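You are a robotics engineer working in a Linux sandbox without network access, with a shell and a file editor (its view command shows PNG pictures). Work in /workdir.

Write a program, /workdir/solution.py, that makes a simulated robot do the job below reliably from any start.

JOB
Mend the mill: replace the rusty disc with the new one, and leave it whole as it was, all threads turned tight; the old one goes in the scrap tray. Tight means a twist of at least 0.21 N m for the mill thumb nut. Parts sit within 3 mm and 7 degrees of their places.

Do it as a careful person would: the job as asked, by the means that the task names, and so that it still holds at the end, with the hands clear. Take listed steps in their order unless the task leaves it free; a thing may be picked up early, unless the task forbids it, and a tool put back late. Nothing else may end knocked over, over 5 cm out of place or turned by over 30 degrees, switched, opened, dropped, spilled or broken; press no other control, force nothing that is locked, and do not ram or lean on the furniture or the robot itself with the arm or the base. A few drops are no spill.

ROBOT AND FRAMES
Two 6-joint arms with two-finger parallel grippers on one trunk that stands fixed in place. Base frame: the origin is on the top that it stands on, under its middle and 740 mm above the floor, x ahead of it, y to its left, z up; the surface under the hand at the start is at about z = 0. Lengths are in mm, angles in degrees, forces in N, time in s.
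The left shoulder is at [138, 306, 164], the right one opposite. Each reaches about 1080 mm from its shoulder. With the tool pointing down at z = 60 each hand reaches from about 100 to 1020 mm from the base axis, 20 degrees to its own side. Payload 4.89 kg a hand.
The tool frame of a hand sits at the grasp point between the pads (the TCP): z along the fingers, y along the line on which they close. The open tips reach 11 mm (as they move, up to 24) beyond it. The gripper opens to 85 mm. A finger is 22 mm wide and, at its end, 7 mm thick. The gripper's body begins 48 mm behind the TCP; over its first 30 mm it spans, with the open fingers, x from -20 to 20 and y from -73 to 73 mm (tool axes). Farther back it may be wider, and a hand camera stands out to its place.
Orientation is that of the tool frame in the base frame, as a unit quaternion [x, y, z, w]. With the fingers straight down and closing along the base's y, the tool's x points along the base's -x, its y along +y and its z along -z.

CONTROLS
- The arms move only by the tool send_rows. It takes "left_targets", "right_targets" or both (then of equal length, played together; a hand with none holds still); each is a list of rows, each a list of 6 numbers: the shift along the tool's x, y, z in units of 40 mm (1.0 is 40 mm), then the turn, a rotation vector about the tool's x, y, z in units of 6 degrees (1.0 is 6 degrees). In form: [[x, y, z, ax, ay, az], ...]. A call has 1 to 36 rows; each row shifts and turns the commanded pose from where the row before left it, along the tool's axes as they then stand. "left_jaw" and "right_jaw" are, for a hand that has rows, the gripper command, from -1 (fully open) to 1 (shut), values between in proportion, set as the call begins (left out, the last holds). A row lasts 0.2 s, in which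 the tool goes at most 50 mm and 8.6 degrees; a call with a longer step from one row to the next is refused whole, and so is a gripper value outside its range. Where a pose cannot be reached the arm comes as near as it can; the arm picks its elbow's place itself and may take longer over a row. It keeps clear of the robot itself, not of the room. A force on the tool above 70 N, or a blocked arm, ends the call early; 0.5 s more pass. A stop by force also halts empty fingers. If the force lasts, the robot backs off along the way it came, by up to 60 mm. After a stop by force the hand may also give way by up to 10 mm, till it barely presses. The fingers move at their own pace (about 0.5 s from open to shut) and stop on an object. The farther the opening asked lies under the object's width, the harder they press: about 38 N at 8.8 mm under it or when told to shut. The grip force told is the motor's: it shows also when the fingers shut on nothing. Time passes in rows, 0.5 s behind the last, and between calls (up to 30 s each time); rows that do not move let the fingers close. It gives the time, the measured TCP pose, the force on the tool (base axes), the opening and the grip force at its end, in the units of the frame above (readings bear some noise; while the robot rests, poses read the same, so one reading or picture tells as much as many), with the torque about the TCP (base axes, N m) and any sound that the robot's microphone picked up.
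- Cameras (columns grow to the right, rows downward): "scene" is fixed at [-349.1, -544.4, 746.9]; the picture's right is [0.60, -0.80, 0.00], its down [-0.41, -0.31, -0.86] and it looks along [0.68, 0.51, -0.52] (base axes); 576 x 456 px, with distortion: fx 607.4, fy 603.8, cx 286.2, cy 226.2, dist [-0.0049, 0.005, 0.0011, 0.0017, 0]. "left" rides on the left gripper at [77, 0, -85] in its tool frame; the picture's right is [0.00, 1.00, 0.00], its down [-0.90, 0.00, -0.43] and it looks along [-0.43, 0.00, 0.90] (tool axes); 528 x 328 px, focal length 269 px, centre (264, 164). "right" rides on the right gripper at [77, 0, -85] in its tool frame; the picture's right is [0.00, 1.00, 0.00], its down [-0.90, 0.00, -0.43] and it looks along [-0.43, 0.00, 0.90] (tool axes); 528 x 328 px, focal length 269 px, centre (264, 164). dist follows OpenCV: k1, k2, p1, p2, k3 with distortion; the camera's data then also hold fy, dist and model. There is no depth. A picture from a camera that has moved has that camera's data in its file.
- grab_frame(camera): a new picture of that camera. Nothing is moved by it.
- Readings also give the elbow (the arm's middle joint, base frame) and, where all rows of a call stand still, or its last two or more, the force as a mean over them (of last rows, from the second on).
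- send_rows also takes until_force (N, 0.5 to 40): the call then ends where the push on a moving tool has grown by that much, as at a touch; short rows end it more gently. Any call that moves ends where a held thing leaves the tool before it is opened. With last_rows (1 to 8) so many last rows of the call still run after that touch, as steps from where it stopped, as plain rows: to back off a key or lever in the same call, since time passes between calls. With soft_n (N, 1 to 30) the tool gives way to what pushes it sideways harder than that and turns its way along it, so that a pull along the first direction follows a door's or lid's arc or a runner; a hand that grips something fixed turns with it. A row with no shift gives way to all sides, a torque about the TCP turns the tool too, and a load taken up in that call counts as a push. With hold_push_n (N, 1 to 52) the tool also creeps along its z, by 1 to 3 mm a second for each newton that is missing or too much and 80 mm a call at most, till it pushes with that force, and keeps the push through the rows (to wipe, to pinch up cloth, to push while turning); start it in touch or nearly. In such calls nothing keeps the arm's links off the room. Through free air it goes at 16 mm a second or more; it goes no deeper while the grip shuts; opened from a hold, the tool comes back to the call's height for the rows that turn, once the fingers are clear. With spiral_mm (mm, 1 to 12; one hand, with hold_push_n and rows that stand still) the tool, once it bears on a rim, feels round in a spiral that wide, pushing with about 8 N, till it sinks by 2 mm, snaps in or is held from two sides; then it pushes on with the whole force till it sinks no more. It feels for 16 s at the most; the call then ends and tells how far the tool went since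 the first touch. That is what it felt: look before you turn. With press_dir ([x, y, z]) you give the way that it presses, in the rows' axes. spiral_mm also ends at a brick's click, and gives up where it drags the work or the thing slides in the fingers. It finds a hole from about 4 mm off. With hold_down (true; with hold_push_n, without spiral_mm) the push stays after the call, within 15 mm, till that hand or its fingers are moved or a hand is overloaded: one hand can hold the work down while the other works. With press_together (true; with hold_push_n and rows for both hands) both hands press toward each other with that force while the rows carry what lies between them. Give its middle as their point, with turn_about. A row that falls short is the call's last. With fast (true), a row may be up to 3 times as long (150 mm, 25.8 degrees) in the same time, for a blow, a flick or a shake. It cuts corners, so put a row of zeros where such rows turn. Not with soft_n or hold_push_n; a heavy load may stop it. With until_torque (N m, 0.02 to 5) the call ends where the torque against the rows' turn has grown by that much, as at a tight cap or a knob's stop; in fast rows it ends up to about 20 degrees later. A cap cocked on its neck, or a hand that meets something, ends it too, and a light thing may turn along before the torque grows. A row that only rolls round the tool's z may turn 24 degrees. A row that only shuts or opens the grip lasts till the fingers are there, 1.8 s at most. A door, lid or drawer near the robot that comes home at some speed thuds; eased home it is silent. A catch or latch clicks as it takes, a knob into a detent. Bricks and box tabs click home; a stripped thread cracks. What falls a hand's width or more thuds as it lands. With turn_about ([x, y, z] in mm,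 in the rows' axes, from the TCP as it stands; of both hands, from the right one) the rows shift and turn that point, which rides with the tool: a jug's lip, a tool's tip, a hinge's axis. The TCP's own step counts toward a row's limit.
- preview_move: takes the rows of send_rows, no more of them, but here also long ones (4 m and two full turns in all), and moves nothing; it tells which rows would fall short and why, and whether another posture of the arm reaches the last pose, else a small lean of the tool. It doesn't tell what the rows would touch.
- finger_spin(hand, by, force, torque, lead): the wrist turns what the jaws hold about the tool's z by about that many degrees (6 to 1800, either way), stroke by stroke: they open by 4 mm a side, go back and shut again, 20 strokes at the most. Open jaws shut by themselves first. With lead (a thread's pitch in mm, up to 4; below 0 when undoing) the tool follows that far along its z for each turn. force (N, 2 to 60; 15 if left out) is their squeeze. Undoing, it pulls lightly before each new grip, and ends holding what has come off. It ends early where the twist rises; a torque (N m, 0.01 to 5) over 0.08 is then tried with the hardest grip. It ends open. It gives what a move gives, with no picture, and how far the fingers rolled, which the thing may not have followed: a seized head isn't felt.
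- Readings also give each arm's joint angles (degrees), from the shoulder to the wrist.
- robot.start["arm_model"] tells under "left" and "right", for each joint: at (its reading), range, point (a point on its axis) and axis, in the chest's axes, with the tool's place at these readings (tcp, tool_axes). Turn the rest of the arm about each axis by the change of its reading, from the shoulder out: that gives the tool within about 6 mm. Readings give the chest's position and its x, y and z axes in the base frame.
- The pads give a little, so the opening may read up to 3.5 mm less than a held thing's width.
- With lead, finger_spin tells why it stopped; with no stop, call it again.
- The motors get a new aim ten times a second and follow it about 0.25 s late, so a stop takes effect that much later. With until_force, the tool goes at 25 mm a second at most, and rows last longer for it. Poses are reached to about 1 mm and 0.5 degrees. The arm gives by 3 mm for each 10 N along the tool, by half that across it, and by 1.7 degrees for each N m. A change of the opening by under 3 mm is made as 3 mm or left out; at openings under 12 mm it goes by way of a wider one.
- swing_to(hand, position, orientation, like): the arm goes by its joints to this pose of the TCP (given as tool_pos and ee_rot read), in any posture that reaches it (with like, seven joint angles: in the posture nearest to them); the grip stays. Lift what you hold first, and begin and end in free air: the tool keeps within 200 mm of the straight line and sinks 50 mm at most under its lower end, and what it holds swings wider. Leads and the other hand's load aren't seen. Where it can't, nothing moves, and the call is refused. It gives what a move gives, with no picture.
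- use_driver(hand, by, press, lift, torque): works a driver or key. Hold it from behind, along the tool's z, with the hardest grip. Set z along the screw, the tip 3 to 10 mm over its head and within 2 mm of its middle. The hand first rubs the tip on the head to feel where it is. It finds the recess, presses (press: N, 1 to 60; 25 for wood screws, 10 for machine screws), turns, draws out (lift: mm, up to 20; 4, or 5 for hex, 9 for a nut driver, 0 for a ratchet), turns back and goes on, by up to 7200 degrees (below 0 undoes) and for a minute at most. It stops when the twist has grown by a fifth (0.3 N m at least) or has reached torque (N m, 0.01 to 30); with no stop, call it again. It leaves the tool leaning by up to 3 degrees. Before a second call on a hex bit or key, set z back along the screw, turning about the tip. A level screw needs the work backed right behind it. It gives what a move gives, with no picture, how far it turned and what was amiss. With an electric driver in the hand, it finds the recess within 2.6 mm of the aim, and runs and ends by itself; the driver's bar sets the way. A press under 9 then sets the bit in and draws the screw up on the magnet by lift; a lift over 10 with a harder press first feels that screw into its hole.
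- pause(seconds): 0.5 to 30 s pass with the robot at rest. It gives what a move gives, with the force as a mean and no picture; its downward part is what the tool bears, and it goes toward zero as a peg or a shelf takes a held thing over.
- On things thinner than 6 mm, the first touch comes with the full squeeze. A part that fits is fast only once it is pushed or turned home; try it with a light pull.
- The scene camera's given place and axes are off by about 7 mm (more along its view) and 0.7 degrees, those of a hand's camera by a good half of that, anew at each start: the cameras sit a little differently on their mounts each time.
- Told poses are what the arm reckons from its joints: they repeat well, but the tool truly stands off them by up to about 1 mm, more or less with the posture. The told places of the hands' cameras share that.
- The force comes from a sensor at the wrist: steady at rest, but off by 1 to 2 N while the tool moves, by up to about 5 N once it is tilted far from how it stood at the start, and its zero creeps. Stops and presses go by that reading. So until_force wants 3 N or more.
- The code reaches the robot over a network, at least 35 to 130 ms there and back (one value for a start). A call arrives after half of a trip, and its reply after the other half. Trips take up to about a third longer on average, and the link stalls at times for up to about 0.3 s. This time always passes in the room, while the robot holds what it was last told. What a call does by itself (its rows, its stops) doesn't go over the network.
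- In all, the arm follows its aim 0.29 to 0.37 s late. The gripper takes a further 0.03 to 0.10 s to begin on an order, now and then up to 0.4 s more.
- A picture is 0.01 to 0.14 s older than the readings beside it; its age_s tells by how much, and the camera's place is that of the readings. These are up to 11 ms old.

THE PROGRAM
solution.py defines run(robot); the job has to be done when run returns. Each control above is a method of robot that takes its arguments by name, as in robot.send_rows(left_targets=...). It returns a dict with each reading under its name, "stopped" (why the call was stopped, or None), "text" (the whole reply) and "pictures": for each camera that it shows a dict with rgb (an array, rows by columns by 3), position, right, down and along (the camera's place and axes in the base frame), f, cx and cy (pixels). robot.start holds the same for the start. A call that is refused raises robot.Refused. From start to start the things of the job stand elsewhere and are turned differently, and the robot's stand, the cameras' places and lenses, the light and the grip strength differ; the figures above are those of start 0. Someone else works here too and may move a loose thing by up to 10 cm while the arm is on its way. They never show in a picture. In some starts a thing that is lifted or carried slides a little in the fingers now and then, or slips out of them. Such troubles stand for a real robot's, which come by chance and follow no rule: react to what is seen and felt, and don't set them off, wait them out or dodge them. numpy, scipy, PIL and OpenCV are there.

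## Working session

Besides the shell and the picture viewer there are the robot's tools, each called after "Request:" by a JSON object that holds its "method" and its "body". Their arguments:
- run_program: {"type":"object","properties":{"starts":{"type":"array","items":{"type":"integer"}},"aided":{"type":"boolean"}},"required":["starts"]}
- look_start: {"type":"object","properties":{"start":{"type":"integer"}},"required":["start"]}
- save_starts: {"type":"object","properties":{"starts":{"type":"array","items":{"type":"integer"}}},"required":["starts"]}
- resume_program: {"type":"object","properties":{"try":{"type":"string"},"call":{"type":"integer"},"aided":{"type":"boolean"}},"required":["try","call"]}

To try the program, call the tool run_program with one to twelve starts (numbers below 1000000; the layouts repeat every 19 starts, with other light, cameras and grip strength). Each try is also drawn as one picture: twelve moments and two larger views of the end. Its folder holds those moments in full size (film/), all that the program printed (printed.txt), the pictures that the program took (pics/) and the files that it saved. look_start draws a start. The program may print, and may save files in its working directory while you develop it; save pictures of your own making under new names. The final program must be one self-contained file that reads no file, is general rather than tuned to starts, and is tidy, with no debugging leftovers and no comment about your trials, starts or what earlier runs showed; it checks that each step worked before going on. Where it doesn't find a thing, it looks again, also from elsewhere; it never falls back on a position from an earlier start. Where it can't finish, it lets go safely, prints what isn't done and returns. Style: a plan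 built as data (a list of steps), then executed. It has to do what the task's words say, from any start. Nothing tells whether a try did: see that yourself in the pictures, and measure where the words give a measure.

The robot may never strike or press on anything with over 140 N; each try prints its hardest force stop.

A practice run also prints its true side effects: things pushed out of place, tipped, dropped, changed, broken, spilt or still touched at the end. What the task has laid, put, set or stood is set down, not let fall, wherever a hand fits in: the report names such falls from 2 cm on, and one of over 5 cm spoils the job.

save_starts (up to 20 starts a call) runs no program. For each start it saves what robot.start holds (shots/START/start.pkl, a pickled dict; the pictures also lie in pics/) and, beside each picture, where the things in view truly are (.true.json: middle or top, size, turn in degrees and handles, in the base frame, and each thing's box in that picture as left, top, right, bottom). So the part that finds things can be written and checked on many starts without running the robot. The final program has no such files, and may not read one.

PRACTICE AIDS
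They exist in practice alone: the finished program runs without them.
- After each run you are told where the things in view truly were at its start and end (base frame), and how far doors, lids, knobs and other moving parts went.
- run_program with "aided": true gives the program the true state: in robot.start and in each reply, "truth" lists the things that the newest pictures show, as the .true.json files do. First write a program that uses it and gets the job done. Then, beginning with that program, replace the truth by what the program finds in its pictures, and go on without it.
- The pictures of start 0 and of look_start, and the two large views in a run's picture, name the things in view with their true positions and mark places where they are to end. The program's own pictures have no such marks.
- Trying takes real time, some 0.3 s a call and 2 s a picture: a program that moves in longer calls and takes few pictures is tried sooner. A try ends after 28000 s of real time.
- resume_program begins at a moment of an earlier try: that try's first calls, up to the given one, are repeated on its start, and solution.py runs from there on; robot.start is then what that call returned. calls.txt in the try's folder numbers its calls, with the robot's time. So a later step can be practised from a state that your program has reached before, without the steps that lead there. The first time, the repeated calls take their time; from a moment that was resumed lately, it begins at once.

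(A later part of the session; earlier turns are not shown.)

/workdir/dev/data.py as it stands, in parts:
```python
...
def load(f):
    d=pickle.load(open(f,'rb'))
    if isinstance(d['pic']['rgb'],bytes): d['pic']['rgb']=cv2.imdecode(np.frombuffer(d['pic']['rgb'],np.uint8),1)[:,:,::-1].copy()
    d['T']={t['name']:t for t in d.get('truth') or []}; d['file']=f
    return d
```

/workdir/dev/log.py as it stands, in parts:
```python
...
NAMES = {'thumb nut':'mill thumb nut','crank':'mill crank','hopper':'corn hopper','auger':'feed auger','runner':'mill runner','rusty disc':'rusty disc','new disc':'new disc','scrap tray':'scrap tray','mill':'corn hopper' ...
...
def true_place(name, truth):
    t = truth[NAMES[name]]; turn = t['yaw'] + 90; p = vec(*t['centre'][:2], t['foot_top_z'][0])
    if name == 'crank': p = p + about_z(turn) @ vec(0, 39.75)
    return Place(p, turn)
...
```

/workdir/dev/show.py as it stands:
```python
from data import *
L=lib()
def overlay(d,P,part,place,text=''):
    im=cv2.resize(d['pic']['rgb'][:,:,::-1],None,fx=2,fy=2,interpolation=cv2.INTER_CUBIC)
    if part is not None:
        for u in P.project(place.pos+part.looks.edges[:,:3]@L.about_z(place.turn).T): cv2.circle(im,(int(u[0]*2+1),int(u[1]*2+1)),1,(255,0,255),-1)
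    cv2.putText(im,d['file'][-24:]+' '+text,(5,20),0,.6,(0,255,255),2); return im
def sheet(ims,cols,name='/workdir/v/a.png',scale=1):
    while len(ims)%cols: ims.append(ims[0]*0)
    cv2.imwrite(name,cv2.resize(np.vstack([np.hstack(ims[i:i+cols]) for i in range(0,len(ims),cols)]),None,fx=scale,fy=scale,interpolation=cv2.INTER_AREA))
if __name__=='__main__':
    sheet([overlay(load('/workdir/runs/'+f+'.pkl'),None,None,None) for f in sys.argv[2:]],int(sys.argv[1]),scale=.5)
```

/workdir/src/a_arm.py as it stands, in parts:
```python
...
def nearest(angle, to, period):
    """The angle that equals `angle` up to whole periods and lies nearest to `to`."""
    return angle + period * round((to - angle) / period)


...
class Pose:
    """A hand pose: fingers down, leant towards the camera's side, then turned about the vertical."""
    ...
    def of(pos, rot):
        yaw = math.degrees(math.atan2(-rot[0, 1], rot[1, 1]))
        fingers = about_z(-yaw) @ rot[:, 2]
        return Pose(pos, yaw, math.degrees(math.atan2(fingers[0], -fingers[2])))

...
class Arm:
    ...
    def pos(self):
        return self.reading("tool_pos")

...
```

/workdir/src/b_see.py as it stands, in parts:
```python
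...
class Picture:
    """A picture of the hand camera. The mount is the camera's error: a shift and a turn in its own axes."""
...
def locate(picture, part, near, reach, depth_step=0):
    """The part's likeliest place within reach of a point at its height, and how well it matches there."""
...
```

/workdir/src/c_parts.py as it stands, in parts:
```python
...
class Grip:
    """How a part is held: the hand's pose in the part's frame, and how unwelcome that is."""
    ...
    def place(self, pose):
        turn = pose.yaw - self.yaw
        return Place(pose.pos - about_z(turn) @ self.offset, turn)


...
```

```bash
cd /workdir && grep -H "HELD.*auger" runs/*/log.txt | cut -c1-170 | head -60; cat > dev/tr.py <<'E'
import pickle,sys,glob
for f in sorted(glob.glob(sys.argv[1]+'/p*.pkl')):
    d=pickle.load(open(f,'rb'))
    t={x['name']:x for x in d['truth'] or []}
    print(f[-8:-4], d['step'][:22].ljust(22), ' '.join('%s:%.1f'%(n.split()[-1][:5] if 'disc' not in n else n[:3], t[n]['yaw']+90) for n in ['new disc','mill runner','feed auger','corn hopper','mill crank'] if n in t))
E
python dev/tr.py runs/019_start3; python dev/tr.py runs/019_start13 | tail -22
```

```text
runs/017_start0/log.txt:198 PIC p026 ['look', 'take'] HELD auger off(tool-level) [0.5 0.1 0.4] turn -0.3 tilt 0
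runs/017_start0/log.txt:202 PIC p027 ['look', 'lift'] HELD auger off(tool-level) [ 0.3 -0.5 -0.2] turn -0.3 tilt 0
runs/017_start0/log.txt:207 PIC p028 ['look', 'set_down'] HELD auger off(tool-level) [0.2 0.  0.2] turn 0.2 tilt 0
runs/017_start0/log.txt:395 PIC p065 ['look', 'take'] HELD auger off(tool-level) [ 0.4 -0.1  0.4] turn 0.4 tilt 0
runs/017_start0/log.txt:398 PIC p066 ['look', 'lift'] HELD auger off(tool-level) [ 0.9 -0.5  0.1] turn 0.4 tilt 0
runs/017_start0/log.txt:402 PIC p067 ['look', 'thread_on'] HELD auger off(tool-level) [ 0.3 -0.4  0.3] turn -0.1 tilt 1
runs/017_start12/log.txt:187 PIC p026 ['look', 'take'] HELD auger off(tool-level) [ 0.3  0.3 -0.3] turn -0.2 tilt 0
runs/017_start12/log.txt:191 PIC p027 ['look', 'lift'] HELD auger off(tool-level) [-0.1  0.2 -0.7] turn -0.2 tilt 0
runs/017_start12/log.txt:197 PIC p028 ['look', 'set_down'] HELD auger off(tool-level) [ 0.4 -0.1 -0.5] turn -0.7 tilt 1
runs/017_start12/log.txt:387 PIC p065 ['look', 'take'] HELD auger off(tool-level) [-0.8  0.1  0.3] turn -0.2 tilt 0
runs/017_start12/log.txt:390 PIC p066 ['look', 'lift'] HELD auger off(tool-level) [-0.1 -0.4  0.2] turn -0.2 tilt 0
runs/017_start12/log.txt:394 PIC p067 ['look', 'thread_on'] HELD auger off(tool-level) [0.2 0.1 0.1] turn -0.8 tilt 0
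runs/018_start1/log.txt:163 PIC p022 ['look', 'take'] HELD auger off(tool-level) [0.3 0.7 0.2] turn -0.2 tilt 0
runs/018_start1/log.txt:167 PIC p023 ['look', 'lift'] HELD auger off(tool-level) [ 0.2 -0.   0. ] turn -0.2 tilt 0
runs/018_start1/log.txt:171 PIC p024 ['look', 'set_down'] HELD auger off(tool-level) [ 0.6 -0.3 -0.2] turn 0.3 tilt 0
runs/018_start1/log.txt:342 PIC p055 ['look', 'take'] HELD auger off(tool-level) [ 0.8 -0.5  0. ] turn 0.0 tilt 0
runs/018_start1/log.txt:345 PIC p056 ['look', 'lift'] HELD auger off(tool-level) [ 0.3 -0.9 -0.4] turn 0.0 tilt 0
runs/018_start1/log.txt:351 PIC p057 ['look', 'thread_on'] HELD auger off(tool-level) [ 0.1  0.3 -0.1] turn 0.0 tilt 0
runs/018_start11/log.txt:163 PIC p022 ['look', 'take'] HELD auger off(tool-level) [-0.1 -0.1 -0.4] turn -0.0 tilt 0
runs/018_start11/log.txt:167 PIC p023 ['look', 'lift'] HELD auger off(tool-level) [-0.8  0.1 -0.7] turn 0.0 tilt 0
runs/018_start11/log.txt:171 PIC p024 ['look', 'set_down'] HELD auger off(tool-level) [-0.7 -0.2 -0.8] turn -0.0 tilt 1
runs/018_start11/log.txt:332 PIC p055 ['look', 'take'] HELD auger off(tool-level) [0.2 0.  0.2] turn -0.0 tilt 0
runs/018_start11/log.txt:335 PIC p056 ['look', 'lift'] HELD auger off(tool-level) [0.4 0.  0.7] turn -0.0 tilt 0
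runs/018_start11/log.txt:341 PIC p057 ['look', 'thread_on'] HELD auger off(tool-level) [-0.2  0.1 -0.3] turn 1.0 tilt 0
runs/018_start14/log.txt:162 PIC p022 ['look', 'take'] HELD auger off(tool-level) [0.3 0.3 0.1] turn 0.2 tilt 0
runs/018_start14/log.txt:166 PIC p023 ['look', 'lift'] HELD auger off(tool-level) [ 0.2  0.3 -0.1] turn 0.2 tilt 0
runs/018_start14/log.txt:170 PIC p024 ['look', 'set_down'] HELD auger off(tool-level) [0.5 0.3 0. ] turn 0.2 tilt 0
runs/018_start14/log.txt:334 PIC p055 ['look', 'take'] HELD auger off(tool-level) [-0.3 -0.1 -0.6] turn 0.3 tilt 0
runs/018_start14/log.txt:337 PIC p056 ['look', 'lift'] HELD auger off(tool-level) [-0.2  0.3 -0.3] turn 0.3 tilt 0
runs/018_start14/log.txt:343 PIC p057 ['look', 'thread_on'] HELD auger off(tool-level) [-0.2  0.5 -0.3] turn -0.1 tilt 1
runs/018_start4/log.txt:160 PIC p022 ['look', 'take'] HELD auger off(tool-level) [0.2 0.  0. ] turn 0.2 tilt 0
runs/018_start4/log.txt:164 PIC p023 ['look', 'lift'] HELD auger off(tool-level) [-0.5  0.6 -0.3] turn 0.2 tilt 0
runs/018_start4/log.txt:168 PIC p024 ['look', 'set_down'] HELD auger off(tool-level) [-0.8  0.3 -0.2] turn 0.2 tilt 0
runs/018_start6/log.txt:165 PIC p022 ['look', 'take'] HELD auger off(tool-level) [ 0.   0.4 -0.1] turn -0.1 tilt 0
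runs/018_start6/log.txt:169 PIC p023 ['look', 'lift'] HELD auger off(tool-level) [ 0.1  0.7 -0.8] turn -0.1 tilt 0
runs/018_start6/log.txt:173 PIC p024 ['look', 'set_down'] HELD auger off(tool-level) [-0.4  0.6 -0.6] turn -0.2 tilt 0
runs/018_start6/log.txt:341 PIC p055 ['look', 'take'] HELD auger off(tool-level) [-0.2  0.8  0.1] turn 0.3 tilt 0
runs/018_start6/log.txt:344 PIC p056 ['look', 'lift'] HELD auger off(tool-level) [-0.1 -0.   0. ] turn 0.3 tilt 0
runs/018_start6/log.txt:350 PIC p057 ['look', 'thread_on'] HELD auger off(tool-level) [-0.   0.4 -0.6] turn 0.2 tilt 1
runs/018_start7/log.txt:164 PIC p022 ['look', 'take'] HELD auger off(tool-level) [-0.1 -0.4 -0.6] turn 0.2 tilt 0
runs/018_start7/log.txt:168 PIC p023 ['look', 'lift'] HELD auger off(tool-level) [ 0.1  0.2 -1.1] turn 0.2 tilt 0
runs/018_start7/log.txt:172 PIC p024 ['look', 'set_down'] HELD auger off(tool-level) [-0.3  0.1 -1.2] turn 0.2 tilt 0
runs/018_start7/log.txt:336 PIC p055 ['look', 'take'] HELD auger off(tool-level) [-0.2 -0.   0.4] turn 0.1 tilt 0
runs/018_start7/log.txt:339 PIC p056 ['look', 'lift'] HELD auger off(tool-level) [ 0.2 -0.2  0.3] turn 0.1 tilt 0
runs/018_start7/log.txt:344 PIC p057 ['look', 'thread_on'] HELD auger off(tool-level) [-0.3 -0.3  0.4] turn 0.6 tilt 0
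runs/018_start9/log.txt:164 PIC p022 ['look', 'take'] HELD auger off(tool-level) [ 0.6  0.1 -0.3] turn -0.0 tilt 0
runs/018_start9/log.txt:167 PIC p023 ['look', 'run'] HELD auger off(tool-level) [  0.6  -0.2 -36.6] turn 2.0 tilt 0
runs/019_start13/log.txt:354 PIC p031 ['has_slid', 'thread_on'] HELD auger off [ 0.2 -0.7 -0.6] turn 4.8 tilt 1
runs/019_start3/log.txt:365 PIC p033 ['has_slid', 'thread_on'] HELD auger off [ 0.9  0.2 -1.6] turn -6.2 tilt 0
runs/019_start3/log.txt:372 PIC p034 ['has_slid', 'thread_on'] HELD auger off [ 1.4 -0.  -1.5] turn -6.2 tilt 0
runs/019_start3/log.txt:377 PIC p035 ['has_slid', 'thread_on'] HELD auger off [ 0.3 -0.4 -1. ] turn -7.1 tilt 0
runs/019_start3/log.txt:382 PIC p036 ['has_slid', 'thread_on'] HELD auger off [ 1.3 -0.3 -1.5] turn -7.3 tilt 0
p001 find the mill          new:-41.0 runne:0.0 auger:0.0 hoppe:0.0 crank:0.0
p002 find the mill          new:-41.0 runne:0.0 auger:0.0 hoppe:0.0 crank:0.0
p003 find the mill          new:-41.0 runne:0.0 auger:0.0 hoppe:0.0 crank:0.0
p004 find the mill          new:-41.0 runne:0.0 auger:0.0 hoppe:0.0 crank:0.0
p005 find the mill          new:-41.0 runne:0.0 auger:0.0 hoppe:0.0 crank:0.0
p006 find the mill          new:-41.0 runne:0.0 auger:0.0 hoppe:0.0 crank:0.0
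p007 look over the bench    new:-41.0 runne:0.0 auger:0.0 hoppe:0.0 crank:0.0
p008 look over the bench    new:-41.0 auger:0.0 hoppe:0.0 crank:0.0
p009 look over the bench    new:-41.0 runne:0.0 auger:0.0 hoppe:0.0 crank:0.0
p010 take off the thumb nut new:-41.0 auger:0.0 hoppe:0.0 crank:0.0
p011 take off the crank     new:-41.0 auger:0.0 hoppe:0.0 crank:0.0
p012 take off the hopper    new:-41.0 auger:0.0 hoppe:0.0 crank:0.0
p013 take off the auger     new:-41.0 auger:0.0 hoppe:0.0 crank:0.0
p014 take off the runner    new:-41.0 runne:0.0 auger:0.0 hoppe:0.0 crank:0.0
p015 take off the runner    new:-41.0 runne:0.0 auger:0.0 hoppe:0.0 crank:0.0
p016 take off the runner    new:-41.0 runne:3.0 auger:0.0 hoppe:0.0 crank:0.0
p017 put the rusty disc in  new:-41.0 runne:3.0 auger:0.0 hoppe:0.0 crank:0.0
p018 put the rusty disc in  new:-41.0 runne:3.0 auger:0.0 hoppe:0.0 crank:0.0
p019 lay the new disc ready new:-41.0 runne:3.0 auger:0.0 hoppe:0.0 crank:0.0
p020 lay the new disc ready new:-41.0 auger:0.0 hoppe:0.0 crank:0.0
p021 lay the new disc ready new:-41.0 auger:0.0 hoppe:0.0 crank:0.0
p022 lay the new disc ready new:-45.0 auger:0.0 hoppe:0.0 crank:0.0
p023 lay the new disc ready new:-45.0 auger:0.0 hoppe:0.0 crank:0.0
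p024 lay the new disc ready new:176.0 runne:3.0 auger:0.0 hoppe:0.0 crank:0.0
p025 put on the new disc    new:176.0 runne:3.0 auger:0.0 hoppe:0.0 crank:0.0
p026 put on the new disc    new:176.0 runne:3.0 auger:0.0 hoppe:0.0 crank:0.0
p027 put on the new disc    new:0.0 auger:0.0 hoppe:0.0 crank:0.0
p028 put on the runner      new:0.0 runne:3.0 auger:0.0 hoppe:0.0 crank:0.0
p029 put on the runner      new:0.0 runne:3.0 auger:0.0 hoppe:0.0 crank:0.0
p030 put on the runner      new:0.0 runne:3.0 auger:0.0 hoppe:0.0 crank:0.0
p031 put on the auger       new:0.0 auger:0.0 hoppe:0.0 crank:0.0
p032 put on the auger       new:0.0 auger:0.0 hoppe:0.0 crank:0.0
p033 put on the auger       new:0.0 runne:9.0 auger:-6.0 hoppe:0.0 crank:0.0
p034 put on the auger       new:0.0 runne:9.0 auger:-6.0 hoppe:0.0 crank:0.0
p035 put on the auger       new:0.0 runne:9.0 auger:-1.0 hoppe:0.0 crank:0.0
p036 put on the auger       new:0.0 runne:9.0 auger:-13.0 hoppe:0.0 crank:0.0
p037 put on the hopper      new:0.0 auger:4.0 hoppe:0.0 crank:0.0
p038 put on the hopper      new:0.0 auger:4.0 hoppe:0.0 crank:0.0
p039 put on the hopper      new:0.0 runne:9.0 auger:4.0 hoppe:0.0 crank:0.0
p040 put on the crank       new:0.0 auger:4.0 hoppe:0.0 crank:0.0
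p041 put on the crank       new:0.0 auger:4.0 hoppe:0.0 crank:0.0
p042 put on the crank       new:0.0 runne:9.0 auger:4.0 hoppe:0.0 crank:1.0
p043 put on the thumb nut   new:0.0 auger:4.0 hoppe:0.0 crank:1.0
p044 put on the thumb nut   new:0.0 auger:4.0 hoppe:0.0 crank:1.0
p045 put on the thumb nut   new:0.0 runne:9.0 auger:4.0 hoppe:0.0 crank:1.0
p046 check the mill and dra new:0.0 runne:9.0 auger:4.0 hoppe:0.0 crank:2.0
p020 lay the new disc ready new:0.0 runne:1.0 auger:0.0 hoppe:0.0 crank:0.0
p021 put on the new disc    new:0.0 runne:1.0 auger:0.0 hoppe:0.0 crank:0.0
p022 put on the new disc    new:0.0 runne:1.0 auger:0.0 hoppe:0.0 crank:0.0
p023 put on the new disc    new:0.0 runne:1.0 auger:0.0 hoppe:0.0 crank:0.0
p024 put on the new disc    new:4.0 runne:1.0 auger:0.0 hoppe:0.0 crank:0.0
p025 put on the new disc    new:9.0 runne:1.0 auger:0.0 hoppe:0.0 crank:0.0
p026 put on the runner      new:0.0 runne:1.0 auger:0.0 hoppe:0.0 crank:0.0
p027 put on the runner      new:0.0 runne:1.0 auger:0.0 hoppe:0.0 crank:0.0
p028 put on the runner      new:0.0 runne:0.0 auger:0.0 hoppe:0.0 crank:0.0
p029 put on the auger       new:0.0 runne:0.0 auger:0.0 hoppe:0.0 crank:0.0
p030 put on the auger       new:0.0 runne:0.0 auger:0.0 hoppe:0.0 crank:0.0
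p031 put on the auger       new:0.0 runne:0.0 auger:5.0 hoppe:0.0 crank:0.0
p032 put on the hopper      new:0.0 runne:1.0 auger:5.0 hoppe:0.0 crank:0.0
p033 put on the hopper      new:0.0 runne:1.0 auger:5.0 hoppe:0.0 crank:0.0
p034 put on the hopper      new:0.0 runne:1.0 auger:5.0 hoppe:0.0 crank:0.0
p035 put on the crank       new:0.0 runne:1.0 auger:5.0 hoppe:0.0 crank:0.0
p036 put on the crank       new:0.0 runne:1.0 auger:5.0 hoppe:0.0 crank:0.0
p037 put on the crank       new:0.0 runne:1.0 auger:5.0 hoppe:0.0 crank:0.0
p038 put on the thumb nut   new:0.0 runne:1.0 auger:4.0 hoppe:0.0 crank:0.0
p039 put on the thumb nut   new:0.0 runne:1.0 auger:4.0 hoppe:0.0 crank:0.0
p040 put on the thumb nut   new:0.0 runne:1.0 auger:4.0 hoppe:0.0 crank:0.0
p041 check the mill and dra new:0.0 runne:1.0 auger:3.0 hoppe:0.0 crank:0.0
```

```bash
cd /workdir && grep -H "HELD" runs/01[78]*/log.txt | awk '{for(i=1;i<=NF;i++) if($i=="turn"){v=$(i+1); if (v>1.8||v<-1.8) print}}' | cut -c1-170 | head -40; ls old; grep -n "jaws(\|def jaws" -A0 old/*.py | head -30; awk '/STEP put on the new disc/,/STEP put on the hopper/' runs/019_start13/log.txt | grep -v "#" | cut -c1-150
```

```text
runs/017_start12/log.txt:288 PIC p045 ['look', 'lift'] HELD new disc off(tool-level) [ 0.9 -0.1 -0.8] turn -5.9 tilt 0
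runs/017_start12/log.txt:294 PIC p046 ['look', 'set_down'] HELD new disc off(tool-level) [ 0.4  0.3 -0.6] turn -5.9 tilt 0
runs/018_start9/log.txt:167 PIC p023 ['look', 'run'] HELD auger off(tool-level) [  0.6  -0.2 -36.6] turn 2.0 tilt 0
log_v1.py
src_v1
271 t451 move<travel<sightings [598.9, 340.4, 309.9] yaw -60.3 tilt 0.2 F [0.1, 0.2, -0.1] T -0.02 w 72.4  
272 t453 move<travel<sightings [599.6, 341.3, 315.1] yaw -90.0 tilt 0.2 F [0.1, 0.3, -0.5] T 0.0 w 72.4  
274 PIC p021 ['sightings', 'take_from_bench'] 
277 t457 move<travel<inspect [599.3, 339.9, 81.3] yaw -89.8 tilt 0.2 F [0.5, 0.1, 0.3] T 0.01 w 72.4  
279 PIC p022 ['inspect', 'take_from_bench'] 
280 t460 move<travel<shut_on [599.9, 345.5, 51.8] yaw -90.2 tilt 32.9 F [-0.9, -0.2, 0.6] T 0.01 w 72.4  
281 t461 jaws<shut_on<take_from_bench [599.8, 345.5, 51.6] yaw -90.3 tilt 32.8 F [-0.7, -0.2, 0.5] T 0.0 w 72.4  
282 t463 feel<shut_on<take_from_bench [599.9, 345.6, 24.4] yaw -90.2 tilt 32.9 F [-0.4, 0.0, 1.1] T -0.02 w 72.4  
283 t464 move<settle<shut_on [599.8, 345.6, 24.4] yaw -90.3 tilt 32.8 F [-0.5, -0.2, 0.7] T 0.0 w 72.4  
284 t466 jaws<shut_on<take_from_bench [599.4, 345.5, 24.4] yaw -90.3 tilt 32.8 F [0.1, 0.2, 0.7] T -0.03 w 56.0  
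285 t468 move<lift<pick [599.6, 346.1, 314.7] yaw -90.3 tilt 32.8 F [-0.9, -0.4, -3.2] T -0.04 w 56.0  
286 t472 move<travel<thread_on [271.1, 144.5, 315.2] yaw -90.0 tilt 33.0 F [-0.2, 0.2, -3.0] T -0.06 w 56.0  
287 t473 move<travel<thread_on [270.6, 145.1, 243.7] yaw -90.0 tilt 33.0 F [-0.9, -0.2, -2.4] T 0.0 w 56.0  
289 PIC p023 ['has_slid', 'thread_on'] HELD new disc off [ 0.3 -0.5 -0.3] turn 0.0 tilt 0
290 t475 move<settle<thread_on [270.5, 145.0, 228.3] yaw -90.1 tilt 33.1 F [-0.7, -0.2, -2.2] T -0.01 w 56.0  
291 t476 move<settle<thread_on [270.1, 145.6, 227.3] yaw -90.0 tilt 33.0 F [-0.5, 0.1, -2.2] T -0.03 w 56.0  
292 t482 feel<thread_on<put_on [270.2, 145.4, 114.5] yaw -90.1 tilt 33.1 F [-0.8, 0.0, -3.0] T -0.01 w 55.6 stopped in row 25 : FORCE; the commanded p
293 t484 feel<thread_on<put_on [270.6, 145.2, 79.5] yaw -90.2 tilt 33.0 F [-0.2, 0.1, -2.2] T -0.02 w 55.6 stopped in row 9 : FORCE; the commanded pos
295 PIC p024 ['has_slid', 'thread_on'] HELD new disc off [-0.4 -0.4 -3.4] turn 4.2 tilt 1
296 t486 move<thread_on<put_on [270.5, 145.5, 81.6] yaw -90.1 tilt 33.2 F [-0.1, -5.9, -4.5] T -0.03 w 55.6  
297 t487 move<thread_on<put_on [269.7, 145.5, 82.3] yaw -84.9 tilt 33.2 F [-1.0, -5.3, -4.3] T -0.01 w 55.6  
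298 t488 feel<thread_on<put_on [269.7, 145.5, 82.3] yaw -84.9 tilt 33.2 F [-1.7, -5.2, -3.6] T 0.01 w 55.6  {'left hand out of reach, approached as fa
300 PIC p025 ['has_slid', 'thread_on'] HELD new disc off [-0.4 -0.1 -2.8] turn 3.9 tilt 1
301 t490 move<thread_on<put_on [269.9, 145.6, 84.4] yaw -84.9 tilt 33.2 F [0.1, -5.7, -5.2] T 0.0 w 55.6  
302 t491 move<thread_on<put_on [270.9, 145.6, 85.5] yaw -96.0 tilt 33.2 F [0.0, -4.6, -2.3] T 0.0 w 55.6  
303 t492 feel<thread_on<put_on [271.2, 145.7, 72.8] yaw -96.0 tilt 32.9 F [-0.8, 0.4, -2.5] T 0.0 w 55.6 stopped in row 4 : FORCE; the commanded pose 
304 t493 move<let_go<put_on [271.0, 145.7, 73.2] yaw -95.9 tilt 33.1 F [1.7, -2.5, -2.9] T 0.06 w 55.6  
305 t495 jaws<let_go<put_on [271.0, 145.7, 73.2] yaw -96.0 tilt 32.6 F [-0.7, 0.2, 0.6] T 0.01 w 72.4  
306 t496 move<let_go<put_on [271.0, 145.6, 223.5] yaw -95.9 tilt 32.7 F [-0.7, 0.0, -0.2] T -0.01 w 72.4  
308 t498 move<travel<sightings [271.2, 145.5, 310.2] yaw -95.9 tilt 32.7 F [-0.6, 0.0, -0.7] T -0.03 w 72.4  
309 t500 move<travel<sightings [491.2, 338.6, 314.3] yaw -90.1 tilt 0.3 F [0.0, -0.1, -0.1] T -0.01 w 72.4  
311 PIC p026 ['sightings', 'take_from_bench'] 
314 t504 move<travel<inspect [490.7, 337.8, 89.7] yaw -90.2 tilt 0.2 F [0.4, -0.1, 0.5] T 0.03 w 72.4  
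316 PIC p027 ['inspect', 'take_from_bench'] 
317 t507 move<travel<shut_on [491.6, 343.4, 59.9] yaw -90.3 tilt 33.1 F [-0.4, 0.0, 0.4] T -0.04 w 72.4  
318 t508 jaws<shut_on<take_from_bench [491.6, 343.3, 59.8] yaw -90.4 tilt 32.9 F [-0.6, -0.1, 0.4] T -0.02 w 72.4  
319 t511 feel<shut_on<take_from_bench [489.9, 342.9, 24.4] yaw -90.4 tilt 32.9 F [-0.7, 0.3, 0.5] T -0.01 w 72.4  
320 t512 move<settle<shut_on [490.0, 343.0, 24.4] yaw -90.4 tilt 32.9 F [-0.7, -0.2, 0.4] T -0.01 w 72.4  
321 t514 jaws<shut_on<take_from_bench [490.0, 343.1, 24.5] yaw -90.0 tilt 32.7 F [-0.2, 0.0, 1.1] T 0.02 w 56.0  
322 t516 move<lift<pick [488.9, 342.7, 314.0] yaw -90.0 tilt 32.7 F [-0.2, 0.1, -2.7] T -0.06 w 56.0  
323 t519 move<travel<thread_on [270.4, 145.0, 314.6] yaw -90.0 tilt 33.0 F [-0.3, 0.0, -3.0] T -0.04 w 56.0  
324 t520 move<travel<thread_on [270.5, 145.0, 242.2] yaw -90.1 tilt 33.1 F [-1.4, -0.4, -2.2] T 0.04 w 56.0  
326 PIC p028 ['has_slid', 'thread_on'] HELD runner off [ 1.  -0.4 -1. ] turn 0.0 tilt 0
327 t522 move<settle<thread_on [270.5, 144.8, 227.9] yaw -90.0 tilt 33.1 F [-0.8, -0.1, -1.8] T 0.01 w 56.0  
328 t523 move<settle<thread_on [270.5, 146.1, 227.1] yaw -90.0 tilt 33.1 F [-0.8, 0.0, -2.5] T 0.0 w 56.0  
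329 t524 move<settle<thread_on [269.7, 145.2, 227.2] yaw -90.2 tilt 33.1 F [-0.3, 0.1, -2.4] T -0.04 w 56.0  
330 t531 feel<thread_on<put_on [270.2, 145.8, 86.5] yaw -90.0 tilt 33.2 F [-0.6, 0.0, -2.3] T 0.01 w 56.0 stopped in row 30 : FORCE; the commanded pos
331 t532 move<let_go<put_on [270.2, 145.8, 86.7] yaw -90.0 tilt 33.1 F [-0.9, 0.2, -2.7] T 0.02 w 56.0  
332 t533 jaws<let_go<put_on [270.2, 145.8, 86.7] yaw -90.0 tilt 33.1 F [-0.6, 0.1, 0.4] T -0.01 w 72.4  
333 t534 move<let_go<put_on [269.8, 146.3, 223.1] yaw -90.0 tilt 33.0 F [-0.7, 0.0, -0.1] T -0.04 w 72.4  
335 t536 move<travel<sightings [268.8, 145.9, 309.6] yaw -90.0 tilt 33.0 F [-0.6, 0.2, -0.2] T -0.05 w 72.4  
336 t540 move<travel<sightings [422.2, 629.7, 317.0] yaw -90.4 tilt 0.1 F [-0.1, -0.3, -0.3] T 0.0 w 72.4  
338 PIC p029 ['sightings', 'take_from_bench'] 
340 t543 move<travel<inspect [422.3, 629.7, 140.7] yaw -90.4 tilt 0.3 F [0.3, 0.1, 0.5] T 0.01 w 72.4  
342 PIC p030 ['inspect', 'take_from_bench'] 
343 t545 move<travel<shut_on [421.1, 629.7, 110.8] yaw -89.8 tilt 0.3 F [0.4, -0.1, -0.2] T 0.0 w 72.4  
344 t546 jaws<shut_on<take_from_bench [421.2, 629.7, 110.7] yaw -89.8 tilt 0.2 F [0.5, -0.1, 0.1] T 0.01 w 60.3  
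345 t549 feel<shut_on<take_from_bench [421.0, 629.6, 67.2] yaw -89.8 tilt 0.3 F [0.5, 0.3, -0.1] T 0.02 w 60.3  
346 t550 move<settle<shut_on [421.0, 629.6, 67.3] yaw -89.8 tilt 0.2 F [0.5, 0.1, -0.2] T 0.02 w 60.3  
347 t551 move<settle<shut_on [419.4, 630.0, 67.5] yaw -89.8 tilt 0.3 F [0.7, 0.0, -0.3] T 0.0 w 60.3  
348 t552 move<settle<shut_on [420.9, 629.9, 67.5] yaw -90.4 tilt 0.3 F [0.0, -0.1, 0.0] T 0.01 w 60.3  
349 t553 jaws<shut_on<take_from_bench [420.8, 629.9, 67.5] yaw -90.4 tilt 0.3 F [0.5, -0.4, 0.2] T 0.02 w 30.0  
350 t556 move<lift<pick [421.6, 628.5, 357.7] yaw -90.4 tilt 0.3 F [-0.3, 0.2, -1.8] T -0.01 w 29.5  
351 t559 move<travel<thread_on [270.5, 139.8, 355.8] yaw -90.0 tilt 0.4 F [0.6, 0.5, -1.1] T 0.03 w 29.5  
352 t561 move<travel<thread_on [271.7, 140.2, 283.9] yaw -89.8 tilt 0.4 F [-0.1, 0.1, -0.9] T 0.0 w 29.5  
354 PIC p031 ['has_slid', 'thread_on'] HELD auger off [ 0.2 -0.7 -0.6] turn 4.8 tilt 1
355 t563 move<settle<thread_on [271.1, 140.7, 270.3] yaw -90.4 tilt 0.3 F [0.0, -0.1, -0.5] T 0.03 w 29.5  
356 t564 move<settle<thread_on [270.5, 140.2, 269.8] yaw -90.4 tilt 0.3 F [0.2, -0.1, -0.8] T 0.03 w 29.5  
357 t570 feel<thread_on<put_on [270.4, 140.4, 146.0] yaw -89.9 tilt 0.2 F [-0.1, 0.5, 1.4] T 0.0 w 29.5 stopped in row 26 : FORCE; the commanded pose 
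358 t570 move<let_go<put_on [270.0, 140.2, 146.3] yaw -89.9 tilt 0.2 F [2.4, 2.0, -1.4] T 0.02 w 29.5  
359 t572 jaws<let_go<put_on [270.1, 140.3, 146.3] yaw -89.8 tilt 0.3 F [0.0, 0.1, 0.1] T 0.02 w 60.1  
360 t573 move<let_go<put_on [269.5, 140.5, 223.4] yaw -89.8 tilt 0.3 F [0.0, 0.1, -0.3] T 0.0 w 60.1  
```

```bash
cd /workdir && grep -E "^29[5-9] " runs/019_start13/log.txt; sed -n 294,300p runs/019_start13/calls.txt | cut -c1-400; grep -c "out of reach" runs/01[789]*/log.txt; cat dev/data.py | head -50
```

```text
295 PIC p024 ['has_slid', 'thread_on'] HELD new disc off [-0.4 -0.4 -3.4] turn 4.2 tilt 1
296 t486 move<thread_on<put_on [270.5, 145.5, 81.6] yaw -90.1 tilt 33.2 F [-0.1, -5.9, -4.5] T -0.03 w 55.6  
297 t487 move<thread_on<put_on [269.7, 145.5, 82.3] yaw -84.9 tilt 33.2 F [-1.0, -5.3, -4.3] T -0.01 w 55.6  
298 t488 feel<thread_on<put_on [269.7, 145.5, 82.3] yaw -84.9 tilt 33.2 F [-1.7, -5.2, -3.6] T 0.01 w 55.6  {'left hand out of reach, approached as far as the arm can': "row 1 (row 1: the arm would meet the robot's body; short by 4.0 mm and 0.0 degrees)"}
294 485.0 s send_rows
295 485.1 s grab_frame
296 486.1 s send_rows
297 487.0 s send_rows
298 487.9 s send_rows
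299 488.8 s send_rows
300 488.9 s grab_frame
runs/017_start0/log.txt:0
runs/017_start12/log.txt:0
runs/018_start1/log.txt:0
runs/018_start10/log.txt:0
runs/018_start11/log.txt:0
runs/018_start13/log.txt:1
runs/018_start14/log.txt:0
runs/018_start2/log.txt:0
runs/018_start3/log.txt:0
runs/018_start4/log.txt:1
runs/018_start5/log.txt:0
runs/018_start6/log.txt:0
runs/018_start7/log.txt:0
runs/018_start9/log.txt:0
runs/019_start13/log.txt:1
runs/019_start3/log.txt:0
import pickle,glob,cv2,numpy as np,sys
def lib():
    g={'__name__':'lib'}; import types; m=types.ModuleType('lib'); sys.modules['lib']=m
    exec(''.join(open(f).read() for f in sorted(glob.glob('/workdir/src/*.py')))+open('/workdir/dev/log.py').read(),m.__dict__); return m
def load(f):
    d=pickle.load(open(f,'rb'))
    if isinstance(d['pic']['rgb'],bytes): d['pic']['rgb']=cv2.imdecode(np.frombuffer(d['pic']['rgb'],np.uint8),1)[:,:,::-1].copy()
    d['T']={t['name']:t for t in d.get('truth') or []}; d['file']=f
    return d
```

```bash
cd /workdir && ls shots | head -30 | tr '\n' ' '; python - <<'E'
import json,glob,pickle
for s in range(19):
    T={}
    for f in glob.glob(f'shots/{s}/pics/*.true.json')+glob.glob(f'shots/{s}/*.true.json'):
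        d=json.load(open(f))
        for t in (d if isinstance(d,list) else d.get('things',d)): T[t['name']]=t
    st=pickle.load(open(f'shots/{s}/start.pkl','rb'))
    print(s, [ (n[:8],[round(v) for v in T[n]['centre'][:2]]) for n in T if n in('corn hopper','new disc','scrap tray') or 'mill' not in n and n not in ('rusty disc','feed auger')], st['arm_model']['left']['point'][0], st['chest position'])
E
grep -h "out of reach" runs/018*/log.txt | cut -c1-300
```

```text
0 1 10 11 12 13 14 15 16 17 18 2 3 4 5 6 7 8 9 96 t165 send<follow<move [265.0, 428.1, 227.3] yaw 112.4 tilt 0.3 F [0.3, -0.9, -0.1] T 0.01 w 28.8  {'left hand out of reach, approached as far as the arm can': "row 9 (row 9: the arm would meet the robot's body; short by 8.0 mm and 0.0 degrees)"}
191 t323 send<follow<move [109.4, 44.6, 95.8] yaw -89.8 tilt 33.1 F [-0.3, -0.6, -1.2] T 0.04 w 56.1  {'left hand out of reach, approached as far as the arm can': "row 5 (row 5: the arm would meet the robot's body; short by 33.0 mm and 0.0 degrees)"}Traceback (most recent call last):
  File "<stdin>", line 8, in <module>
KeyError: 'centre'
```

```bash
cd /workdir && ls shots/0 shots/0/pics; python - <<'E'
import json,glob,pickle
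for s in range(19):
    T={}
    for f in glob.glob(f'shots/{s}/pics/*.true.json')+glob.glob(f'shots/{s}/*.true.json'):
        d=json.load(open(f))
        for t in (d if isinstance(d,list) else d.get('things',d)): T[t['name']]=t
    st=pickle.load(open(f'shots/{s}/start.pkl','rb'))
    if s==0: print(list(T), T['corn hopper'])
    c=lambda t: t.get('centre') or t.get('middle') or t.get('top')
    print(s, [ (n[:8],[round(v) for v in c(T[n])[:2]]) for n in T if c(T[n]) and (n in('corn hopper','new disc','scrap tray') or 'mill' not in n and n not in ('rusty disc','feed auger'))], st['arm_model']['left']['point'][0], st['chest position'])
E
```

```text
shots/0:
pics
start.pkl

shots/0/pics:
000_left.json
000_left.png
000_left.true.json
000_right.json
000_right.png
000_right.true.json
000_scene.json
000_scene.png
000_scene.true.json
['new disc', 'feed auger', 'corn hopper', 'mill crank', 'mill thumb nut', 'scrap', 'corn mill leaflet', 'scrap tray'] {'name': 'corn hopper', 'centre': [320.0, 90.0, 89.0], 'size': [160.0, 116.0, 100.0], 'yaw': -90.0, 'tilt': 0, 'foot_top_z': [39.0, 139.0]}
0 [('new disc', [207, -25]), ('corn hop', [320, 90]), ('scrap', [380, 390]), ('scrap tr', [380, 390])] [60.0, 420.0, 0.0] [-0.1, 0.3, 164.0]
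1 [('new disc', [244, -193]), ('corn hop', [270, 40]), ('scrap', [330, 340]), ('scrap tr', [330, 340])] [60.0, 420.0, 0.0] [-0.0, -0.0, 164.2]
2 [('new disc', [271, -240]), ('corn hop', [270, -110])] [60.0, 420.0, 0.0] [0.0, 0.0, 163.9]
3 [('new disc', [323, -214]), ('corn hop', [220, -60]), ('scrap tr', [280, 240])] [60.0, 420.0, 0.0] [0.2, 0.1, 163.9]
4 [('new disc', [182, -216]), ('corn hop', [220, -60]), ('scrap', [280, 240])] [60.0, 420.0, 0.0] [-0.0, -0.0, 164.0]
5 [('new disc', [365, -89]), ('corn hop', [370, 140]), ('scrap', [430, 440]), ('scrap tr', [430, 440])] [60.0, 420.0, 0.0] [-0.0, 0.2, 163.8]
6 [('new disc', [243, -198]), ('corn hop', [370, -110]), ('scrap', [430, 190]), ('scrap tr', [430, 190])] [60.0, 420.0, 0.0] [0.1, -0.0, 164.1]
7 [('new disc', [261, -34]), ('corn hop', [420, 40]), ('scrap', [480, 340]), ('scrap tr', [480, 340])] [60.0, 420.0, 0.0] [-0.1, 0.0, 164.0]
8 [('new disc', [197, -206]), ('corn hop', [370, -110]), ('scrap', [430, 190]), ('scrap tr', [430, 190])] [60.0, 420.0, 0.0] [0.1, 0.1, 164.2]
9 [('new disc', [190, -150]), ('corn hop', [420, 40]), ('scrap', [480, 340]), ('scrap tr', [480, 340])] [60.0, 420.0, 0.0] [0.2, -0.1, 163.9]
10 [('new disc', [287, 13]), ('corn hop', [420, 90]), ('scrap', [480, 390]), ('scrap tr', [480, 390])] [60.0, 420.0, 0.0] [-0.1, 0.1, 164.2]
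11 [('new disc', [200, 37]), ('corn hop', [420, 40]), ('scrap', [480, 340]), ('scrap tr', [480, 340])] [60.0, 420.0, 0.0] [-0.1, 0.1, 163.9]
12 [('new disc', [196, -306]), ('corn hop', [420, -60]), ('scrap', [480, 240]), ('scrap tr', [480, 240])] [60.0, 420.0, 0.0] [0.2, -0.1, 164.0]
13 [('new disc', [144, 217]), ('corn hop', [270, 140]), ('scrap', [330, 440]), ('scrap tr', [330, 440])] [60.0, 420.0, 0.0] [0.1, -0.1, 163.9]
14 [('new disc', [139, -78]), ('corn hop', [320, 140]), ('scrap', [380, 440]), ('scrap tr', [380, 440])] [60.0, 420.0, 0.0] [-0.1, 0.0, 164.1]
15 [('new disc', [230, -221]), ('corn hop', [220, -60]), ('scrap', [280, 240]), ('scrap tr', [280, 240])] [60.0, 420.0, 0.0] [0.0, 0.0, 164.0]
16 [('new disc', [222, -44]), ('corn hop', [320, 140]), ('scrap', [380, 440]), ('scrap tr', [380, 440])] [60.0, 420.0, 0.0] [0.1, 0.1, 163.8]
17 [('new disc', [337, -46]), ('corn hop', [420, 90]), ('scrap', [480, 390]), ('scrap tr', [480, 390])] [60.0, 420.0, 0.0] [0.2, -0.1, 163.9]
18 [('new disc', [338, -88]), ('corn hop', [420, 90]), ('scrap', [480, 390]), ('scrap tr', [480, 390])] [60.0, 420.0, 0.0] [0.1, -0.1, 164.0]
```

```bash
cd /workdir && cat dev/sl.py | head -40; python - <<'E'
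import sys; sys.path.insert(0,'dev')
from data import *
for f in ['runs/018_start1/p057.pkl','runs/019_start3/p030.pkl']:
    d=load(f); print({k:v for k,v in d.items() if k not in('pic','truth','T')})
E
```

```text
from show import *
import time
C=pickle.load(open('/workdir/v/cal.pkl','rb'))
PARTS={p.name:p for p in (L.NUT,L.CRANK,L.HOPPER,L.AUGER,L.RUNNER,L.OLD_DISC,L.NEW_DISC,L.TRAY)}
S={};bad=[]
def pose_of(d):
    rot=d['rot']; yaw=np.degrees(np.arctan2(-rot[0,1],rot[1,1])); f=L.about_z(-yaw)@rot[:,2]
    return L.Pose(d['pos'],yaw,np.degrees(np.arctan2(f[0],-f[2])))
for run,(mount,mp,mt) in C.items():
    for f in sorted(glob.glob(run+'/p*.pkl')):
        d=load(f)
        if not d['held'] or L.NAMES[d['held']] not in d['T'] or (sys.argv[1:] and d['held'] not in sys.argv[1:]): continue
        p=PARTS[d['held']]; P=L.Picture(d['pic'],mount); pose=pose_of(d); pl=L.Grip(*d['grip']).place(pose)
        t=time.time(); s=L.slide_of(P,p,pl,pose); t=time.time()-t
        T=d['T'][L.NAMES[p.name]]; tr=L.true_place(p.name,d['T']); off=L.about_z(-pose.yaw)@(tr.pos-pl.pos)
        slid=abs(off[2])>2.5 or T['tilt']>2
        if slid: print(f[-24:],p.name,d['who'][2],'true',np.round(off,1),T['tilt'],'est',np.round(s,1))
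        else:
            S.setdefault((p.name,d['grip'][2]),[]).append([s[0]-off[0],s[1]-off[2],s[2]])
            if abs(s[1]-off[2])>3 or abs(s[2])>4: bad.append(overlay(d,P,p,pl,'%s %s'%(p.name,np.round(s,1))))
for k,v in sorted(S.items()):
    v=np.array(v); print(k,len(v),[np.round(np.percentile(v[:,i],[0,10,50,90,100]),1).tolist() for i in range(3)])
print(len(bad),t)
if bad: sheet(bad[::max(1,len(bad)//12)][:12],3,scale=.5)
{'pos': array([269.7,  40.1, 255.6]), 'rot': array([[ 0.,  1.,  0.],
       [ 1.,  0.,  0.],
       [ 0.,  0., -1.]]), 'width': 30.0, 'held': 'auger', 'who': ['call', 'look', 'thread_on', 'put_on'], 'step': 'put on the auger', 'call': 351, 'grip': (array([ 0. ,  0. , 67.5]), -90, 0.0), 'mount': None, 'file': 'runs/018_start1/p057.pkl'}
{'pos': array([220.4, -54.4, 243.1]), 'rot': array([[-0.00351539,  0.999992  , -0.00190767],
       [ 0.83842011,  0.00190767, -0.54502117],
       [-0.54501317, -0.00351539, -0.83842011]]), 'width': 56.0, 'held': 'runner', 'who': ['look', 'has_slid', 'thread_on', 'put_on'], 'step': 'put on the runner', 'call': 339, 'grip': (array([-1.09912079e-15,  4.95000000e+00,  2.45128396e+01]), -90, 33), 'mount': array([ 1.63095392, -1.17236387,  5.46930447, -0.17141721,  0.52035261,
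        0.29167038]), 'mill': (array([220.24112326, -59.6388732 ,   0.        ]), 0.1875), 'lying': {'scrap tray': (array([282.47325359, 238.54918645,   0.        ]), np.float64(0.0)), 'thumb nut': (array([410., 310.,   0.]), 2430.071102318346), 'crank': (array([319.4, 110.3,   0. ]), -5.731308806389279e-05), 'hopper': (array([529. , 409.4,   0. ]), 0.0), 'auger': (array([370.1, 430.6,   0. ]), 0.16208098070413257), 'rusty disc': (array([281.10691575, 237.69274147,   0.        ]), -44.883987751546385)}, 'file': 'runs/019_start3/p030.pkl'}
```

```bash
cd /workdir && cat > dev/turn.py <<'E'
from show import *
C=pickle.load(open('/workdir/v/cal.pkl','rb'))
PARTS={p.name:p for p in (L.NUT,L.CRANK,L.HOPPER,L.AUGER,L.RUNNER,L.OLD_DISC,L.NEW_DISC,L.TRAY)}
S={}
for f in sorted(glob.glob('/workdir/runs/0[12]*/p*.pkl')):
    run=f.rsplit('/',1)[0]
    if run.split('/')[-1]<'017': continue
    d=load(f)
    if not d['held'] or d['held'] not in ('runner','crank','auger','new disc') or L.NAMES[d['held']] not in d['T']: continue
    mount=d.get('mount')
    if mount is None:
        k=[r for r in C if r.endswith(run.split('/')[-1])]
        if not k: continue
        mount=C[k[0]][0]
    p=PARTS[d['held']]; P=L.Picture(d['pic'],mount); pose=L.Pose.of(d['pos'],d['rot']); pl=L.Grip(*d['grip']).place(pose)
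    T=d['T'][L.NAMES[p.name]]; tr=L.true_place(p.name,d['T'])
    if T['tilt']>3 or abs(tr.pos[2]-pl.pos[2])>2: continue
    s,q=L.locate(P,p,pl.pos,1)
    S.setdefault((p.name,d['grip'][2]),[]).append((L.nearest(s.turn-tr.turn,0,p.period),q))
for k,v in sorted(S.items()):
    v=np.array(v); print(k,len(v),np.round(np.percentile(v[:,0],[0,5,25,50,75,95,100]),1),np.round(np.percentile(v[:,1],[0,50,100]),2))
E
cd dev && python turn.py
```

```text
('auger', 0.0) 51 [-21.4 -13.9  -3.9  -2.2   0.6  10.6  22.8] [0.07 0.35 0.48]
('crank', 0.0) 50 [-1.8 -1.2 -0.9 -0.4 -0.1  0.2  0.8] [0.1  0.2  0.27]
('new disc', 0) 21 [-1.8 -0.6 -0.2  0.2  0.6  1.4  1.9] [0.2  0.35 0.42]
('new disc', 33) 23 [-55.1 -52.8 -42.9  -0.8   0.1   1.9  57. ] [0.14 0.18 0.3 ]
('runner', 33) 47 [-1.5 -1.2 -0.9 -0.4  0.3  1.2  1.9] [0.13 0.23 0.35]
```

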